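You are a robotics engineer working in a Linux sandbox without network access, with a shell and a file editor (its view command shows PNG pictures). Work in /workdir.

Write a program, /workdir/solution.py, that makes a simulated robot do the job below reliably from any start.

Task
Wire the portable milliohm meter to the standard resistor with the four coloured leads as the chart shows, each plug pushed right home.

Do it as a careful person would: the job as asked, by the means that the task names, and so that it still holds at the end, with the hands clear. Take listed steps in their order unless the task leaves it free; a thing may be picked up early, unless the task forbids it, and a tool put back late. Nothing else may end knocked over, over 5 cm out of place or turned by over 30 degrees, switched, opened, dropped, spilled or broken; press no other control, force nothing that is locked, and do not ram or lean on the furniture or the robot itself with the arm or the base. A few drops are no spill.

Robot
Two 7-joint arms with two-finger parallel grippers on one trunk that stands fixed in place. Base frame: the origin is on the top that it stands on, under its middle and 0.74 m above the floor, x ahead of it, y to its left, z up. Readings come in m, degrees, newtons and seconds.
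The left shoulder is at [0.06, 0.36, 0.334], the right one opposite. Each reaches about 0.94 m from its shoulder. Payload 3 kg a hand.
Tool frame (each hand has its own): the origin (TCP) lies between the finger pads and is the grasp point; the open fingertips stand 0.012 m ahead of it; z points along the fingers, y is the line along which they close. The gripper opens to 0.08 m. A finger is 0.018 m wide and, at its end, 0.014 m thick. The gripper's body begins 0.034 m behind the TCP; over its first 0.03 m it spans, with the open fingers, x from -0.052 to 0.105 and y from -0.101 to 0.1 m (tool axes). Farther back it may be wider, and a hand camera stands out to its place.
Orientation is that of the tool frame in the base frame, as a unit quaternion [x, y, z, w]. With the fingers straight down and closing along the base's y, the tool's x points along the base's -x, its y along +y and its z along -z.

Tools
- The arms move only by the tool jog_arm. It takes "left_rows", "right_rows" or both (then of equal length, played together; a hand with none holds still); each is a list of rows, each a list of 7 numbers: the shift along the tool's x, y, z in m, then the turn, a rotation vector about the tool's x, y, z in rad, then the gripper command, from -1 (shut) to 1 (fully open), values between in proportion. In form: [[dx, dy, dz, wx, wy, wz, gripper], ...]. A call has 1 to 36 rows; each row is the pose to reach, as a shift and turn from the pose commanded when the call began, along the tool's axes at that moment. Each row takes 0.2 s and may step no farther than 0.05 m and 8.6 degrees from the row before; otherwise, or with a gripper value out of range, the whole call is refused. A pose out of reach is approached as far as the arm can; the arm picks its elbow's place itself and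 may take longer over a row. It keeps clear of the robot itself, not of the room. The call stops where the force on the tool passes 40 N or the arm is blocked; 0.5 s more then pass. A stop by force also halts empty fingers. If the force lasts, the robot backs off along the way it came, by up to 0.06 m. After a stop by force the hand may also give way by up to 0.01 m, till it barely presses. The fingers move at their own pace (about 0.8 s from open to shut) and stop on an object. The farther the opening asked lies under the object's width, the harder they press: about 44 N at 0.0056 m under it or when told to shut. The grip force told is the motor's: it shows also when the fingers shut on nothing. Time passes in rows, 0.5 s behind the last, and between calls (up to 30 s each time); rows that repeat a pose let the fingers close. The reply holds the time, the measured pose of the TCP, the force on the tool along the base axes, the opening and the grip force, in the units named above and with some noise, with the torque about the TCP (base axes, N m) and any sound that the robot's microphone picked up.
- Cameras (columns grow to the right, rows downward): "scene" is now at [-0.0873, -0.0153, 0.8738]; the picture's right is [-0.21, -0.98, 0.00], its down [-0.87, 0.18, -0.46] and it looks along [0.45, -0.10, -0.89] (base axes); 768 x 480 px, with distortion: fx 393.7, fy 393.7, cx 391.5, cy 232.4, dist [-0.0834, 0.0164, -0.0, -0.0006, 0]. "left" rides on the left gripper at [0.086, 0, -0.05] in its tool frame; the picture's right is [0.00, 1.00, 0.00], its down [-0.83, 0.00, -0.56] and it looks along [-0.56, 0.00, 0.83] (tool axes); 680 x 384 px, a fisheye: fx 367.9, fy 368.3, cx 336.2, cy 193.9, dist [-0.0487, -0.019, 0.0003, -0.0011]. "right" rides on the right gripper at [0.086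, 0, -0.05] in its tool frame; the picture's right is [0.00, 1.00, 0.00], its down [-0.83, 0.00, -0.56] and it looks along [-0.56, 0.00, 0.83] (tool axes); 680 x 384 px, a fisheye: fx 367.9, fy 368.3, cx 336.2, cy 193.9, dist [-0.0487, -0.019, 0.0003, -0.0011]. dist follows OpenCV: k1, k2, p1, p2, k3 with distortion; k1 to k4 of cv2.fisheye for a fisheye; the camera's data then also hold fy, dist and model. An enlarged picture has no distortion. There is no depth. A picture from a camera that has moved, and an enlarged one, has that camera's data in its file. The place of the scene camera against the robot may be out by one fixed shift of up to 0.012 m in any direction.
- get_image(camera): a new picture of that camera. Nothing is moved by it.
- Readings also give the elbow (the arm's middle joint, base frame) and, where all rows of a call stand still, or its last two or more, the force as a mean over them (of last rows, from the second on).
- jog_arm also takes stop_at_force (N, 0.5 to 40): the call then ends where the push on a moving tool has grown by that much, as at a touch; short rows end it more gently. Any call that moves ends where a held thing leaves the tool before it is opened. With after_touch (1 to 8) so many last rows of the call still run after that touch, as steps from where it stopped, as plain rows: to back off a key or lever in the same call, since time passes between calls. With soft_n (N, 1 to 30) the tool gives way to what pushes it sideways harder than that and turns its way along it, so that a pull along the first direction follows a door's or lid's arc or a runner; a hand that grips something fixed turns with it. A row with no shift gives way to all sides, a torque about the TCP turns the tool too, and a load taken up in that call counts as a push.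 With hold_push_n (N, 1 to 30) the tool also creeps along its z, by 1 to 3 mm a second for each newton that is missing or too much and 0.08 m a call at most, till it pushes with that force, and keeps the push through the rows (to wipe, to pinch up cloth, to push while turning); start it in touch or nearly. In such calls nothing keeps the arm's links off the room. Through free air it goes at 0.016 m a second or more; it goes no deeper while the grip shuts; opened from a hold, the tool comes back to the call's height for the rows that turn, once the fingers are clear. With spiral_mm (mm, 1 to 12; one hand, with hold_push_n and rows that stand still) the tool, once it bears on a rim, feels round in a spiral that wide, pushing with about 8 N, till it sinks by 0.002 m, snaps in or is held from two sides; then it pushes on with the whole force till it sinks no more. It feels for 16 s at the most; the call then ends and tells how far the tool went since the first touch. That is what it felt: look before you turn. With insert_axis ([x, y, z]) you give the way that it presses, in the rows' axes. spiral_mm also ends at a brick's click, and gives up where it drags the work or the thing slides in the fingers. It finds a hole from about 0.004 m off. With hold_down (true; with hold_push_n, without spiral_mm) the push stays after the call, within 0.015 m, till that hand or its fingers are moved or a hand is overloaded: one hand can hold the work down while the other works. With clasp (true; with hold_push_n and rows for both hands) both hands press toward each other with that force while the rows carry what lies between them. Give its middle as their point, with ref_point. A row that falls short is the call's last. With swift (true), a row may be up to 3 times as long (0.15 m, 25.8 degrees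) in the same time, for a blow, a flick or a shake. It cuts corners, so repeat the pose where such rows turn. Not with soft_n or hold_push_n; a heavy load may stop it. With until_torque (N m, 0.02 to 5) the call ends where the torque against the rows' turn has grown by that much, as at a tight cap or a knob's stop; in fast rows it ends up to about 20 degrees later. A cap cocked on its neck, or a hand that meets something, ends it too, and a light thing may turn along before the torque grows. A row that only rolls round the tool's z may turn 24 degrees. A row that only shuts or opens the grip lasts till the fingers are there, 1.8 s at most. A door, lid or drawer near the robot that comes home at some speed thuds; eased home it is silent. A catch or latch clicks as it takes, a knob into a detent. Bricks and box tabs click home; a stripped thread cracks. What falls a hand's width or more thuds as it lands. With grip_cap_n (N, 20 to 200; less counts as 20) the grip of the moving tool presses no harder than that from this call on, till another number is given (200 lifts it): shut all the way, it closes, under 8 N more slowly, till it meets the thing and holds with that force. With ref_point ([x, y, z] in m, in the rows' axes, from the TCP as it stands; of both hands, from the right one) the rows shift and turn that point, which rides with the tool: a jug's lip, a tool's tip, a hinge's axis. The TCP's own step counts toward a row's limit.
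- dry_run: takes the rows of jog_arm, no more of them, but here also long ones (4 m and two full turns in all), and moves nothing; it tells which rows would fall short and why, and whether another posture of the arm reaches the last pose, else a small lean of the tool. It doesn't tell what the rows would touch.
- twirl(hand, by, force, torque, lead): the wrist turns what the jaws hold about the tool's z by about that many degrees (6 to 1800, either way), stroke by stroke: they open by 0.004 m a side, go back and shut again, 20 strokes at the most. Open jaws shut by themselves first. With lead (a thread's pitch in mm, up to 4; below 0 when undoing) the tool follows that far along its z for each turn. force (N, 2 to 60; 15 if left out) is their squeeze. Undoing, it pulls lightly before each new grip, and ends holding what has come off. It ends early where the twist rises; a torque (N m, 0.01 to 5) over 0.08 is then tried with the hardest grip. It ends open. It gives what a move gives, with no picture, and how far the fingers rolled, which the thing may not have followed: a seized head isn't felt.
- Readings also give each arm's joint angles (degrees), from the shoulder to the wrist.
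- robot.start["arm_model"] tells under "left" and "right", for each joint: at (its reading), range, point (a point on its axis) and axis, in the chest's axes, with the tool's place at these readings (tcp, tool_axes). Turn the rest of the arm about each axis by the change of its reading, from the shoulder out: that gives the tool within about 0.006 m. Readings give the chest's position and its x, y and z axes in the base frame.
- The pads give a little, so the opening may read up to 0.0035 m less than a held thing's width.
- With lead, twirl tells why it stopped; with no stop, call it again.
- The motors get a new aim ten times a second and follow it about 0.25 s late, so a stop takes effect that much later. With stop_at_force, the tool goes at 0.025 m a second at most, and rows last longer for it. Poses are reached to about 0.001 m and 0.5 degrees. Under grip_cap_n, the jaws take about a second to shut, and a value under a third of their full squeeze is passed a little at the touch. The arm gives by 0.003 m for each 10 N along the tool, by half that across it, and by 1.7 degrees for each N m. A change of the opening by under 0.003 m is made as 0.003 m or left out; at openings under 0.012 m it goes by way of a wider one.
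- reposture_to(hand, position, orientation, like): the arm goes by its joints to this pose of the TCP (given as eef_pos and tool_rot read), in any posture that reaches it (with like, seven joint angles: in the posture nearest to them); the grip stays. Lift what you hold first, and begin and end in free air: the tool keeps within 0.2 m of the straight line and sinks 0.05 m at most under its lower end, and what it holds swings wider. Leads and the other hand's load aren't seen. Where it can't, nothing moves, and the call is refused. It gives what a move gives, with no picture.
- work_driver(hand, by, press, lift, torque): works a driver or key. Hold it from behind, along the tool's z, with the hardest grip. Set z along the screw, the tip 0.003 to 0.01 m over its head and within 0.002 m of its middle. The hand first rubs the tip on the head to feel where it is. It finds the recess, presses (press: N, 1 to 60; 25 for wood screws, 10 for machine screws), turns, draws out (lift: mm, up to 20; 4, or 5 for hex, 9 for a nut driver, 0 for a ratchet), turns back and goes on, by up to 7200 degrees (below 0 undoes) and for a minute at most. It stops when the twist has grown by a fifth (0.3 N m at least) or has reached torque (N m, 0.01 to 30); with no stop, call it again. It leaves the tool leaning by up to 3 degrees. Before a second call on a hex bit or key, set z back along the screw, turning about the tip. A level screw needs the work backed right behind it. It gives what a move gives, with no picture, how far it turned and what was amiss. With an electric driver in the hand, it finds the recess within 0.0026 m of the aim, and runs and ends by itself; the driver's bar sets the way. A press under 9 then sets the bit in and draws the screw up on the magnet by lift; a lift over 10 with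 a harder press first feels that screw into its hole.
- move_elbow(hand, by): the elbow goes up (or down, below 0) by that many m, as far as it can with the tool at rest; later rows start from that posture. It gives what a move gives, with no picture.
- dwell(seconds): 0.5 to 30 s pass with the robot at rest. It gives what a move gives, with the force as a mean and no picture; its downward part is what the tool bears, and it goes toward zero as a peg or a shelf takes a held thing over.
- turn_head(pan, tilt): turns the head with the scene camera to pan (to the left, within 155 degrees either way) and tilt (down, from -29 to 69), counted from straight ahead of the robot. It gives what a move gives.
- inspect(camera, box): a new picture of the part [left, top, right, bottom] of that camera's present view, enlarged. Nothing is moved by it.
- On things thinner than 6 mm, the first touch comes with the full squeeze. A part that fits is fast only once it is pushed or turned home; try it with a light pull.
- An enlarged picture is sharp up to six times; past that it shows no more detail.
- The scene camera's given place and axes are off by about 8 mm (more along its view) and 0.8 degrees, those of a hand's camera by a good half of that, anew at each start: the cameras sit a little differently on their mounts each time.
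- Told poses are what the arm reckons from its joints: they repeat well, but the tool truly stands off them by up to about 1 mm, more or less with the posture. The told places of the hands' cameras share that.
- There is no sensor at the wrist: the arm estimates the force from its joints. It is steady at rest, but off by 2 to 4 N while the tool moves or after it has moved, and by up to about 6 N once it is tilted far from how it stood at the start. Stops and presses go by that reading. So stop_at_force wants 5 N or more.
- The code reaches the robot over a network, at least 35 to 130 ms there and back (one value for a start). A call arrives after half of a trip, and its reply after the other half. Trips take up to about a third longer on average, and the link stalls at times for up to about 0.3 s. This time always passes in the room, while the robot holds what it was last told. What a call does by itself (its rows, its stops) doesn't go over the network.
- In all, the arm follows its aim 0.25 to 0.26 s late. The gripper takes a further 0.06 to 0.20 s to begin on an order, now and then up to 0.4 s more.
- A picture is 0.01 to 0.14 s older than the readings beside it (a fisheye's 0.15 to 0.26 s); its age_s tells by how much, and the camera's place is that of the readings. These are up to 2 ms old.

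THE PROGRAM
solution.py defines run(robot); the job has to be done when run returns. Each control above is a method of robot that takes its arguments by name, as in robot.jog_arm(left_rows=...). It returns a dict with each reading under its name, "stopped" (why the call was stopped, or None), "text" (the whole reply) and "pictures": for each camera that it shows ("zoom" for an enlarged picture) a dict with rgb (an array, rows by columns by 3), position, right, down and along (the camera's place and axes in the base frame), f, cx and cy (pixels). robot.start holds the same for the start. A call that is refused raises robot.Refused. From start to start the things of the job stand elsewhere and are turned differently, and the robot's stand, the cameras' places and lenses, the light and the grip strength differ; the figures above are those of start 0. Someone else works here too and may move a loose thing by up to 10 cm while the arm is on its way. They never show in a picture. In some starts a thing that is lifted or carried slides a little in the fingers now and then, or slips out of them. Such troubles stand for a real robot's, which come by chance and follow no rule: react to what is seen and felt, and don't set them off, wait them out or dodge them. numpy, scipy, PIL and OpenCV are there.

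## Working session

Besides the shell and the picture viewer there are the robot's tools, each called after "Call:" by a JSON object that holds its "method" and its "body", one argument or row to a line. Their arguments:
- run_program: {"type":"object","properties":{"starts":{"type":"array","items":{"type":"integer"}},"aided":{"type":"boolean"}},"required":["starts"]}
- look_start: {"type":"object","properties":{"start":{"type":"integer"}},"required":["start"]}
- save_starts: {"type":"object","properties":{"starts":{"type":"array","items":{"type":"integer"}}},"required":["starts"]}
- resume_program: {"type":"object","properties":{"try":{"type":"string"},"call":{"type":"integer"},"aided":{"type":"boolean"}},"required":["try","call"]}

Start 0 reads:
t: 0.0
left_eef_pos: [0.5423, 0.1658, 0.308]
left_tool_rot: [0.0, 1.0, -0.001, 0.001]
left_contact_force: [0.0, 0.0, 0.0]
left_wrist_torque: [0.0, 0.0, 0.0]
left_width: 0.08
left_grip_force: 0.1
left_joint angles: [16.8, -3.2, 5.1, 126.1, 0.4, 57.0, 21.6]
left_elbow: [0.1188, 0.3341, 0.654]
right_eef_pos: [0.3023, -0.8439, 0.348]
right_tool_rot: [0.0, 1.0, 0.0, 0.0]
right_contact_force: [0.0, 0.0, 0.0]
right_wrist_torque: [0.0, 0.0, 0.0]
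right_width: 0.08
right_grip_force: 0.1
right_joint angles: [-81.0, -1.9, 17.4, 118.3, 0.6, 63.5, -63.9]
right_elbow: [0.0951, -0.4241, 0.652]
chest position: [0.0001, 0.0001, 0.3339]
chest axes: [[1.0, 0.0, 0.0], [0.0, 1.0, 0.0], [0.0, 0.0, 1.0]]
head pan, tilt: [-11.9, 62.4]
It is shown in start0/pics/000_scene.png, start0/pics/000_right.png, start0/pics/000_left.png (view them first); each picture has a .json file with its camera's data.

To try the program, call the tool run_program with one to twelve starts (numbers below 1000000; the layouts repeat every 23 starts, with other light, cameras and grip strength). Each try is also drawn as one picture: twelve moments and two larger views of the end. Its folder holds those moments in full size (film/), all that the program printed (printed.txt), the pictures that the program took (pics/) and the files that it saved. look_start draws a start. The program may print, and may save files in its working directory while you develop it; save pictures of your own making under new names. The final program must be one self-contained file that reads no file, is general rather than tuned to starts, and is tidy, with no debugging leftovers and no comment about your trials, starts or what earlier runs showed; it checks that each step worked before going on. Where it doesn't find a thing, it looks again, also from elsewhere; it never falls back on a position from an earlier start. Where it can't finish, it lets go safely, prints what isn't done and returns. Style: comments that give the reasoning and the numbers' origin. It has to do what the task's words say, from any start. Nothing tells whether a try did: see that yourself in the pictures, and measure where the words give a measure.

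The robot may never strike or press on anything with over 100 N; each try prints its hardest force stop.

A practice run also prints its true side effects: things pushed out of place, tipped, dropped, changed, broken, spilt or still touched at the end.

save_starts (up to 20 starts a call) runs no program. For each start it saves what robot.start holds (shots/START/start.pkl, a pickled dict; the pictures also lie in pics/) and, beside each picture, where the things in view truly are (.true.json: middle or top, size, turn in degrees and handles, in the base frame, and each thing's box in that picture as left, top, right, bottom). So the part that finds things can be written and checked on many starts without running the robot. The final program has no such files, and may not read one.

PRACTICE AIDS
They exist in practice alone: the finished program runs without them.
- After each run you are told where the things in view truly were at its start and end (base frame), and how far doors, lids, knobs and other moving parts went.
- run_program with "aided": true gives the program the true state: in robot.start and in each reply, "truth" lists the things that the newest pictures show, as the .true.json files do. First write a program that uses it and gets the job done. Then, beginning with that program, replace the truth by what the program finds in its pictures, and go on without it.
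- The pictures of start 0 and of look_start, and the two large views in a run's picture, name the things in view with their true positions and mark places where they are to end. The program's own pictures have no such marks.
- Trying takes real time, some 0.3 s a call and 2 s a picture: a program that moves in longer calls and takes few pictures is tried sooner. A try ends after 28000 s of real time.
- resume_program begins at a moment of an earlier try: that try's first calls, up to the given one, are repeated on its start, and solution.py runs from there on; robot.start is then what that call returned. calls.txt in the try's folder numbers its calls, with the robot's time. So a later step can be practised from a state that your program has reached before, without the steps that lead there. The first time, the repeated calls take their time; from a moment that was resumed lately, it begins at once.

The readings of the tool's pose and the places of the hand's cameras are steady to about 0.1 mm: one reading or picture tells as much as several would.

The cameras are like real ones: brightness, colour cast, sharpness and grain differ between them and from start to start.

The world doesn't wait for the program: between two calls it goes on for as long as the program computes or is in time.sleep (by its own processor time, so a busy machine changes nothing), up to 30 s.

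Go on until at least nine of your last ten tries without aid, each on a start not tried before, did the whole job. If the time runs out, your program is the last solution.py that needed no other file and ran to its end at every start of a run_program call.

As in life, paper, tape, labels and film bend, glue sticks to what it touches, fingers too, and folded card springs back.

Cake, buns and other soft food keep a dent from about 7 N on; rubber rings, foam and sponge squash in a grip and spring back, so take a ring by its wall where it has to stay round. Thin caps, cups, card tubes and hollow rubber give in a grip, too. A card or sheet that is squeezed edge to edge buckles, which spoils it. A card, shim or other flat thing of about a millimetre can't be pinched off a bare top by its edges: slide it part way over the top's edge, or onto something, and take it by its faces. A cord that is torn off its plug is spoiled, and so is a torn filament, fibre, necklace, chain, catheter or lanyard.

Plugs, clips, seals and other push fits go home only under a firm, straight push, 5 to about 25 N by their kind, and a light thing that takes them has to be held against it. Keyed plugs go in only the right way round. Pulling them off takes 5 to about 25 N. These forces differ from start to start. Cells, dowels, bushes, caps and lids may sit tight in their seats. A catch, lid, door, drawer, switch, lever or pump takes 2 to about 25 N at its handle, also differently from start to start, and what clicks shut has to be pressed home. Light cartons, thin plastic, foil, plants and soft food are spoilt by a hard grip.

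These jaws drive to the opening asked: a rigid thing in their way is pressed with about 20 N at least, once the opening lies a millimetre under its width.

```bash
cd /workdir; ls -laR . | head -50; cat start0/pics/*.json; nproc; free -g; python3 -V
```

```text
.:
total 16
drwxr-xr-x  4 agent agent 4096 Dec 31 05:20 .
drwxr-xr-x 22 root  root  4096 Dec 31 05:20 ..
drwxr-xr-x  2 agent agent 4096 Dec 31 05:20 pics
drwxr-xr-x  3 agent agent 4096 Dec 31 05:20 start0

./pics:
total 8
drwxr-xr-x 2 agent agent 4096 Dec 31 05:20 .
drwxr-xr-x 4 agent agent 4096 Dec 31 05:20 ..

./start0:
total 12
drwxr-xr-x 3 agent agent 4096 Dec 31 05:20 .
drwxr-xr-x 4 agent agent 4096 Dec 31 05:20 ..
drwxr-xr-x 2 agent agent 4096 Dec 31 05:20 pics

./start0/pics:
total 1304
drwxr-xr-x 2 agent agent   4096 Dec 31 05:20 .
drwxr-xr-x 3 agent agent   4096 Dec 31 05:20 ..
-rw-r--r-- 1 agent agent    274 Jan  1  1970 000_left.json
-rw-r--r-- 1 agent agent 370370 Jan  1  1970 000_left.png
-rw-r--r-- 1 agent agent    265 Jan  1  1970 000_right.json
-rw-r--r-- 1 agent agent 333668 Jan  1  1970 000_right.png
-rw-r--r-- 1 agent agent    277 Jan  1  1970 000_scene.json
-rw-r--r-- 1 agent agent 602181 Jan  1  1970 000_scene.png
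{"position": [0.4564, 0.1662, 0.3587], "right": [-0.0003, 1.0, -0.0019], "down": [0.8266, 0.0014, 0.5628], "along": [0.5628, -0.0013, -0.8266], "f": 367.9, "cx": 336.2, "cy": 193.9, "fy": 368.3, "dist": [-0.0487, -0.019, 0.0003, -0.0011], "model": "fisheye", "age_s": 0.203}{"position": [0.2164, -0.8441, 0.3983], "right": [0.0, 1.0, 0.0], "down": [0.8271, -0.0001, 0.5622], "along": [0.5622, -0.0, -0.8271], "f": 367.9, "cx": 336.2, "cy": 193.9, "fy": 368.3, "dist": [-0.0487, -0.019, 0.0003, -0.0011], "model": "fisheye", "age_s": 0.197}{"position": [-0.0873, -0.0153, 0.8738], "right": [-0.206, -0.9786, 0.0], "down": [-0.8675, 0.1826, -0.4627], "along": [0.4528, -0.0953, -0.8865], "f": 393.7, "cx": 391.5, "cy": 232.4, "fy": 393.7, "dist": [-0.0834, 0.0164, -0.0, -0.0006, 0], "model": "radial", "age_s": 0.106}2
               total        used        free      shared  buff/cache   available
Mem:               3           0           3           0           0           3
Swap:              0           0           0
Python 3.13.15
```

View /workdir/start0/pics/000_scene.png

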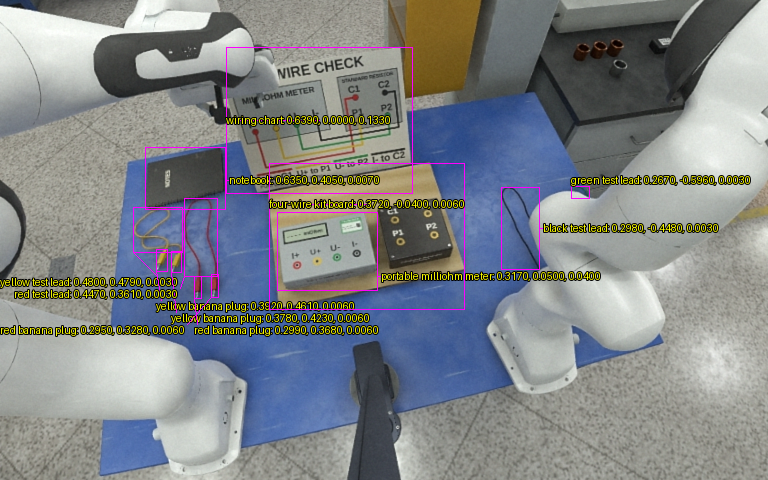

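View /workdir/start0/pics/000_left.png

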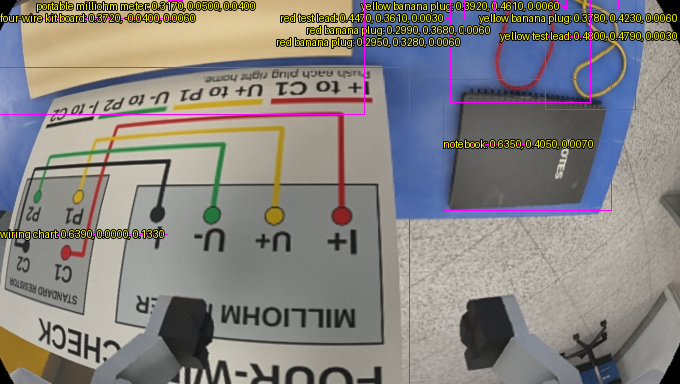

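View /workdir/start0/pics/000_right.png

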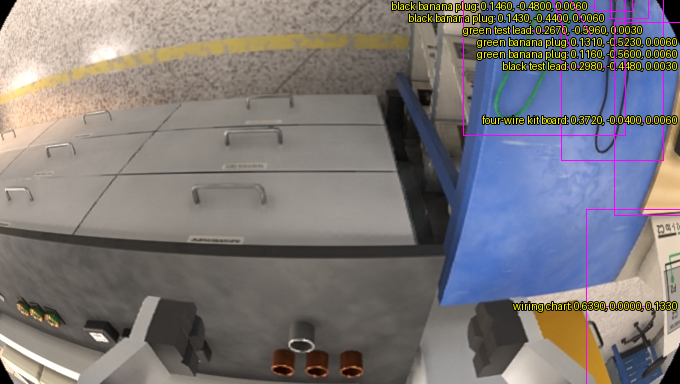

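Call:
{"method": "save_starts", "body": {
  "starts": [0,1,2,3,4,5,6,7,8,9,10,11,12,13,14,15,16,17,18,19]
}}

```text
shots/0: start.pkl, pics/000_scene.true.json, pics/000_right.true.json, pics/000_left.true.json
shots/1: start.pkl, pics/000_scene.true.json, pics/000_right.true.json, pics/000_left.true.json
shots/2: start.pkl, pics/000_scene.true.json, pics/000_right.true.json, pics/000_left.true.json
shots/3: start.pkl, pics/000_scene.true.json, pics/000_right.true.json, pics/000_left.true.json
shots/4: start.pkl, pics/000_scene.true.json, pics/000_right.true.json, pics/000_left.true.json
shots/5: start.pkl, pics/000_scene.true.json, pics/000_right.true.json, pics/000_left.true.json
shots/6: start.pkl, pics/000_scene.true.json, pics/000_right.true.json, pics/000_left.true.json
shots/7: start.pkl, pics/000_scene.true.json, pics/000_right.true.json, pics/000_left.true.json
shots/8: start.pkl, pics/000_scene.true.json, pics/000_right.true.json, pics/000_left.true.json
shots/9: start.pkl, pics/000_scene.true.json, pics/000_right.true.json, pics/000_left.true.json
shots/10: start.pkl, pics/000_scene.true.json, pics/000_right.true.json, pics/000_left.true.json
shots/11: start.pkl, pics/000_scene.true.json, pics/000_right.true.json, pics/000_left.true.json
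shots/12: start.pkl, pics/000_scene.true.json, pics/000_right.true.json, pics/000_left.true.json
shots/13: start.pkl, pics/000_scene.true.json, pics/000_right.true.json, pics/000_left.true.json
shots/14: start.pkl, pics/000_scene.true.json, pics/000_right.true.json, pics/000_left.true.json
shots/15: start.pkl, pics/000_scene.true.json, pics/000_right.true.json, pics/000_left.true.json
shots/16: start.pkl, pics/000_scene.true.json, pics/000_right.true.json, pics/000_left.true.json
shots/17: start.pkl, pics/000_scene.true.json, pics/000_right.true.json, pics/000_left.true.json
shots/18: start.pkl, pics/000_scene.true.json, pics/000_right.true.json, pics/000_left.true.json
shots/19: start.pkl, pics/000_scene.true.json, pics/000_right.true.json, pics/000_left.true.json
```

Call:
{"method": "save_starts", "body": {
  "starts": [20,21,22]
}}

```text
shots/20: start.pkl, pics/000_scene.true.json, pics/000_right.true.json, pics/000_left.true.json
shots/21: start.pkl, pics/000_scene.true.json, pics/000_right.true.json, pics/000_left.true.json
shots/22: start.pkl, pics/000_scene.true.json, pics/000_right.true.json, pics/000_left.true.json
```

```bash
cd /workdir; ls shots/0 shots/0/pics; cat shots/0/pics/000_scene.true.json; echo; cat shots/0/pics/000_right.true.json; echo; python3 -c "
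import pickle
d=pickle.load(open('shots/0/start.pkl','rb'))
for k,v in d.items():
    if k=='pictures':
        for c,p in v.items(): print(c,{a:(b if a!='rgb' else b.shape) for a,b in p.items()})
    else: print(k,repr(v))
"; pip list 2>/dev/null
```

```text
shots/0:
pics
start.pkl

shots/0/pics:
000_left.json
000_left.png
000_left.true.json
000_right.json
000_right.png
000_right.true.json
000_scene.json
000_scene.png
000_scene.true.json
{"time_s": 0.0, "things": [{"name": "yellow test lead", "centre": [0.48, 0.479, 0.003], "corners": [[0.55, 0.461, 0.002], [0.515, 0.533, 0.003], [0.439, 0.5, 0.002], [0.407, 0.412, 0.006]], "top_z": 0.006, "box": [133, 207, 182, 252]}, {"name": "yellow banana plug", "centre": [0.392, 0.461, 0.006], "size": [0.012, 0.012, 0.046], "yaw": -111.0, "tilt": 90, "foot_top_z": [0.0, 0.012], "box": [156, 249, 167, 271]}, {"name": "yellow banana plug", "centre": [0.378, 0.423, 0.006], "size": [0.012, 0.012, 0.046], "yaw": -111.0, "tilt": 90, "foot_top_z": [0.0, 0.012], "box": [171, 251, 181, 272]}, {"name": "red test lead", "centre": [0.447, 0.361, 0.003], "corners": [[0.551, 0.345, 0.002], [0.55, 0.386, 0.002], [0.33, 0.365, 0.006], [0.326, 0.325, 0.006]], "top_z": 0.006, "box": [184, 198, 217, 276]}, {"name": "red banana plug", "centre": [0.299, 0.368, 0.006], "size": [0.012, 0.012, 0.046], "yaw": -96.0, "tilt": 90, "foot_top_z": [0.0, 0.012], "box": [194, 276, 201, 298]}, {"name": "red banana plug", "centre": [0.295, 0.328, 0.006], "size": [0.012, 0.012, 0.046], "yaw": -96.0, "tilt": 90, "foot_top_z": [0.0, 0.012], "box": [211, 274, 218, 297]}, {"name": "black test lead", "centre": [0.298, -0.448, 0.003], "corners": [[0.41, -0.455, 0.002], [0.405, -0.427, 0.002], [0.174, -0.437, 0.006], [0.177, -0.477, 0.006]], "top_z": 0.006, "box": [501, 187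, 539, 269]}, {"name": "black banana plug", "centre": [0.143, -0.44, 0.006], "size": [0.012, 0.012, 0.046], "yaw": -86.0, "tilt": 90, "foot_top_z": [0.0, 0.012]}, {"name": "black banana plug", "centre": [0.146, -0.48, 0.006], "size": [0.012, 0.012, 0.046], "yaw": -86.0, "tilt": 90, "foot_top_z": [0.0, 0.012]}, {"name": "green test lead", "centre": [0.267, -0.596, 0.003], "corners": [[0.372, -0.622, 0.002], [0.159, -0.534, 0.006], [0.145, -0.571, 0.006], [0.366, -0.649, 0.002]], "top_z": 0.006, "box": [571, 186, 589, 198]}, {"name": "green banana plug", "centre": [0.131, -0.523, 0.006], "size": [0.012, 0.012, 0.046], "yaw": -111.0, "tilt": 90, "foot_top_z": [0.0, 0.012]}, {"name": "green banana plug", "centre": [0.116, -0.56, 0.006], "size": [0.012, 0.012, 0.046], "yaw": -111.0, "tilt": 90, "foot_top_z": [0.0, 0.012]}, {"name": "wiring chart", "centre": [0.639, 0.0, 0.133], "size": [0.42, 0.193, 0.265], "yaw": -90.0, "tilt": 0, "foot_top_z": [0.0, 0.265], "box": [226, 47, 412, 193]}, {"name": "portable milliohm meter", "centre": [0.317, 0.05, 0.04], "size": [0.21, 0.14, 0.056], "yaw": -90.0, "tilt": 0, "foot_top_z": [0.012, 0.068], "box": [277, 212, 377, 290]}, {"name": "notebook", "centre": [0.635, 0.405, 0.007], "size": [0.155, 0.21, 0.013], "yaw": 2.0, "tilt": 0, "foot_top_z": [0.0, 0.013], "box": [145, 147, 225, 209]}, {"name": "four-wire kit board", "centre": [0.372, -0.04, 0.006], "size": [0.44, 0.32, 0.012], "yaw": -90.0, "tilt": 0, "foot_top_z": [0.0, 0.012], "box": [269, 163, 464, 309]}]}
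{"time_s": 0.0, "things": [{"name": "yellow test lead", "centre": [0.48, 0.479, 0.003], "corners": [[0.55, 0.461, 0.002], [0.515, 0.533, 0.003], [0.439, 0.5, 0.002], [0.407, 0.412, 0.006]], "top_z": 0.006}, {"name": "yellow banana plug", "centre": [0.392, 0.461, 0.006], "size": [0.012, 0.012, 0.046], "yaw": -111.0, "tilt": 90, "foot_top_z": [0.0, 0.012]}, {"name": "yellow banana plug", "centre": [0.378, 0.423, 0.006], "size": [0.012, 0.012, 0.046], "yaw": -111.0, "tilt": 90, "foot_top_z": [0.0, 0.012]}, {"name": "red test lead", "centre": [0.447, 0.361, 0.003], "corners": [[0.551, 0.345, 0.002], [0.55, 0.386, 0.002], [0.33, 0.365, 0.006], [0.326, 0.325, 0.006]], "top_z": 0.006}, {"name": "red banana plug", "centre": [0.299, 0.368, 0.006], "size": [0.012, 0.012, 0.046], "yaw": -96.0, "tilt": 90, "foot_top_z": [0.0, 0.012]}, {"name": "red banana plug", "centre": [0.295, 0.328, 0.006], "size": [0.012, 0.012, 0.046], "yaw": -96.0, "tilt": 90, "foot_top_z": [0.0, 0.012]}, {"name": "black test lead", "centre": [0.298, -0.448, 0.003], "corners": [[0.41, -0.455, 0.002], [0.405, -0.427, 0.002], [0.174, -0.437, 0.006], [0.177, -0.477, 0.006]], "top_z": 0.006, "box": [561, -24, 663, 160]}, {"name": "black banana plug", "centre": [0.143, -0.44, 0.006], "size": [0.012, 0.012, 0.046], "yaw": -86.0, "tilt": 90, "foot_top_z": [0.0, 0.012], "box": [611, -37, 648, 18]}, {"name": "black banana plug", "centre": [0.146, -0.48, 0.006], "size": [0.012, 0.012, 0.046], "yaw": -86.0, "tilt": 90, "foot_top_z": [0.0, 0.012], "box": [594, -44, 632, 11]}, {"name": "green test lead", "centre": [0.267, -0.596, 0.003], "corners": [[0.372, -0.622, 0.002], [0.159, -0.534, 0.006], [0.145, -0.571, 0.006], [0.366, -0.649, 0.002]], "top_z": 0.006, "box": [463, -73, 625, 135]}, {"name": "green banana plug", "centre":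 [0.131, -0.523, 0.006], "size": [0.012, 0.012, 0.046], "yaw": -111.0, "tilt": 90, "foot_top_z": [0.0, 0.012], "box": [566, -67, 616, -8]}, {"name": "green banana plug", "centre": [0.116, -0.56, 0.006], "size": [0.012, 0.012, 0.046], "yaw": -111.0, "tilt": 90, "foot_top_z": [0.0, 0.012], "box": [543, -85, 597, -27]}, {"name": "wiring chart", "centre": [0.639, 0.0, 0.133], "size": [0.42, 0.193, 0.265], "yaw": -90.0, "tilt": 0, "foot_top_z": [0.0, 0.265], "box": [586, 209, 713, 399]}, {"name": "portable milliohm meter", "centre": [0.317, 0.05, 0.04], "size": [0.21, 0.14, 0.056], "yaw": -90.0, "tilt": 0, "foot_top_z": [0.012, 0.068]}, {"name": "notebook", "centre": [0.635, 0.405, 0.007], "size": [0.155, 0.21, 0.013], "yaw": 2.0, "tilt": 0, "foot_top_z": [0.0, 0.013]}, {"name": "four-wire kit board", "centre": [0.372, -0.04, 0.006], "size": [0.44, 0.32, 0.012], "yaw": -90.0, "tilt": 0, "foot_top_z": [0.0, 0.012], "box": [614, 22, 713, 215]}]}
stopped None
text 't: 0.0\nleft_eef_pos: [0.5423, 0.1658, 0.308]\nleft_tool_rot: [0.0, 1.0, -0.001, 0.001]\nleft_contact_force: [0.0, 0.0, 0.0]\nleft_wrist_torque: [0.0, 0.0, 0.0]\nleft_width: 0.08\nleft_grip_force: 0.1\nleft_joint angles: [16.8, -3.2, 5.1, 126.1, 0.4, 57.0, 21.6]\nleft_elbow: [0.1188, 0.3341, 0.654]\nright_eef_pos: [0.3023, -0.8439, 0.348]\nright_tool_rot: [0.0, 1.0, 0.0, 0.0]\nright_contact_force: [0.0, 0.0, 0.0]\nright_wrist_torque: [0.0, 0.0, 0.0]\nright_width: 0.08\nright_grip_force: 0.1\nright_joint angles: [-81.0, -1.9, 17.4, 118.3, 0.6, 63.5, -63.9]\nright_elbow: [0.0951, -0.4241, 0.652]\nchest position: [0.0001, 0.0001, 0.3339]\nchest axes: [[1.0, 0.0, 0.0], [0.0, 1.0, 0.0], [0.0, 0.0, 1.0]]\nhead pan, tilt: [-11.9, 62.4]'
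t 0.0
left_eef_pos [0.5423, 0.1658, 0.308]
left_tool_rot [0.0, 1.0, -0.001, 0.001]
left_contact_force [0.0, 0.0, 0.0]
left_wrist_torque [0.0, 0.0, 0.0]
left_width 0.08
left_grip_force 0.1
left_joint angles [16.8, -3.2, 5.1, 126.1, 0.4, 57.0, 21.6]
left_elbow [0.1188, 0.3341, 0.654]
right_eef_pos [0.3023, -0.8439, 0.348]
right_tool_rot [0.0, 1.0, 0.0, 0.0]
right_contact_force [0.0, 0.0, 0.0]
right_wrist_torque [0.0, 0.0, 0.0]
right_width 0.08
right_grip_force 0.1
right_joint angles [-81.0, -1.9, 17.4, 118.3, 0.6, 63.5, -63.9]
right_elbow [0.0951, -0.4241, 0.652]
chest position [0.0001, 0.0001, 0.3339]
chest axes [[1.0, 0.0, 0.0], [0.0, 1.0, 0.0], [0.0, 0.0, 1.0]]
head pan, tilt [-11.9, 62.4]
scene {'position': array([-0.0873, -0.0153,  0.8738]), 'right': array([-0.206 , -0.9786,  0.    ]), 'down': array([-0.8675,  0.1826, -0.4627]), 'along': array([ 0.4528, -0.0953, -0.8865]), 'f': 393.7, 'cx': 391.5, 'cy': 232.4, 'fy': 393.7, 'dist': array([-0.0834,  0.0164, -0.    , -0.0006,  0.    ]), 'model': 'radial', 'age_s': 0.106, 'rgb': (480, 768, 3)}
right {'position': array([ 0.2164, -0.8441,  0.3983]), 'right': array([0., 1., 0.]), 'down': array([ 8.271e-01, -1.000e-04,  5.622e-01]), 'along': array([ 0.5622, -0.    , -0.8271]), 'f': 367.9, 'cx': 336.2, 'cy': 193.9, 'fy': 368.3, 'dist': array([-0.0487, -0.019 ,  0.0003, -0.0011]), 'model': 'fisheye', 'age_s': 0.197, 'rgb': (384, 680, 3)}
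left {'position': array([0.4564, 0.1662, 0.3587]), 'right': array([-3.0e-04,  1.0e+00, -1.9e-03]), 'down': array([0.8266, 0.0014, 0.5628]), 'along': array([ 0.5628, -0.0013, -0.8266]), 'f': 367.9, 'cx': 336.2, 'cy': 193.9, 'fy': 368.3, 'dist': array([-0.0487, -0.019 ,  0.0003, -0.0011]), 'model': 'fisheye', 'age_s': 0.203, 'rgb': (384, 680, 3)}
arm_model {'left': {'at': [16.79, -3.23, 5.05, 126.1, 0.41, 57.03, 21.63], 'range': [[-164.0, 164.0], [-99.0, 99.0], [-164.0, 164.0], [6.0, 174.0], [-164.0, 164.0], [-33.0, 179.0], [-209.0, 119.0]], 'point': [[0.06, 0.36, 0.0], [0.06, 0.36, 0.0], [0.043, 0.3651, 0.3155], [0.1194, 0.3345, 0.3202], [0.4606, 0.1985, 0.181], [0.4606, 0.1985, 0.181], [0.5425, 0.166, 0.0741]], 'axis': [[0.0, 0.0, -1.0], [0.2888, 0.9574, 0.0], [0.0539, -0.0163, -0.9984], [0.3719, 0.9283, 0.005], [-0.7806, 0.3098, 0.5429], [0.3683, 0.9297, -0.0011], [-0.001, 0.0016, 1.0]], 'slides': [False, False, False, False, False, False, False], 'tcp': [0.5426, 0.1658, -0.0259], 'tool_axes': [[-1.0, -0.0003, -0.001], [-0.0003, 1.0, -0.0016], [0.001, -0.0016, -1.0]]}, 'right': {'at': [-81.0, -1.86, 17.4, 118.28, 0.64, 63.52, -63.88], 'range': [[-164.0, 164.0], [-99.0, 99.0], [-164.0, 164.0], [6.0, 174.0], [-164.0, 164.0], [-33.0, 179.0], [-209.0, 119.0]], 'point': [[0.06, -0.36, 0.0], [0.06, -0.36, 0.0], [0.0584, -0.3499, 0.3159], [0.0951, -0.4237, 0.3184], [0.2634, -0.7649, 0.2209], [0.2634, -0.7649, 0.2209], [0.3021, -0.8439, 0.1139]], 'axis': [[0.0, 0.0, 1.0], [0.9877, 0.1565, 0.0], [-0.0051, 0.0321, 0.9995], [0.8957, 0.4446, -0.0097], [0.394, -0.8036, -0.4461], [0.8979, 0.4402, 0.0002], [0.0001, 0.0004, -1.0]], 'slides': [False, False, False, False, False, False, False], 'tcp': [0.3021, -0.8439, 0.0139], 'tool_axes': [[-1.0, 0.0002, -0.0001], [0.0002, 1.0, 0.0004],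 [0.0001, 0.0004, -1.0]]}}
```

```bash
cd /workdir; mkdir -p dev; cat > dev/mont.py <<'E'
import sys,cv2,numpy as np
def mont(files,out,cols=2,scale=1.0,labels=None):
    ims=[cv2.imread(f) if isinstance(f,str) else f for f in files]
    ims=[cv2.resize(i,None,fx=scale,fy=scale,interpolation=cv2.INTER_AREA if scale<1 else cv2.INTER_CUBIC) for i in ims]
    h=max(i.shape[0] for i in ims);w=max(i.shape[1] for i in ims)
    rows=(len(ims)+cols-1)//cols
    M=np.zeros((rows*h,cols*w,3),np.uint8)
    for k,i in enumerate(ims):
        r,c=divmod(k,cols)
        M[r*h:r*h+i.shape[0],c*w:c*w+i.shape[1]]=i
        l=labels[k] if labels else (files[k][-40:] if isinstance(files[k],str) else str(k))
        cv2.putText(M,l,(c*w+3,r*h+14),0,0.45,(0,255,255),1)
    cv2.imwrite(out,M)
if __name__=='__main__':
    mont(sys.argv[4:],sys.argv[1],int(sys.argv[2]),float(sys.argv[3]))
E
python3 dev/mont.py /tmp/a.png 2 1 shots/{1,2,3,4,5,6}/pics/000_scene.png; python3 dev/mont.py /tmp/b.png 3 0.8 shots/{7,8,9,10,11,12,13,14,15}/pics/000_scene.png;python3 dev/mont.py /tmp/c.png 3 0.8 shots/{16,17,18,19,20,21,22}/pics/000_scene.png
```

```text
(no output)
```

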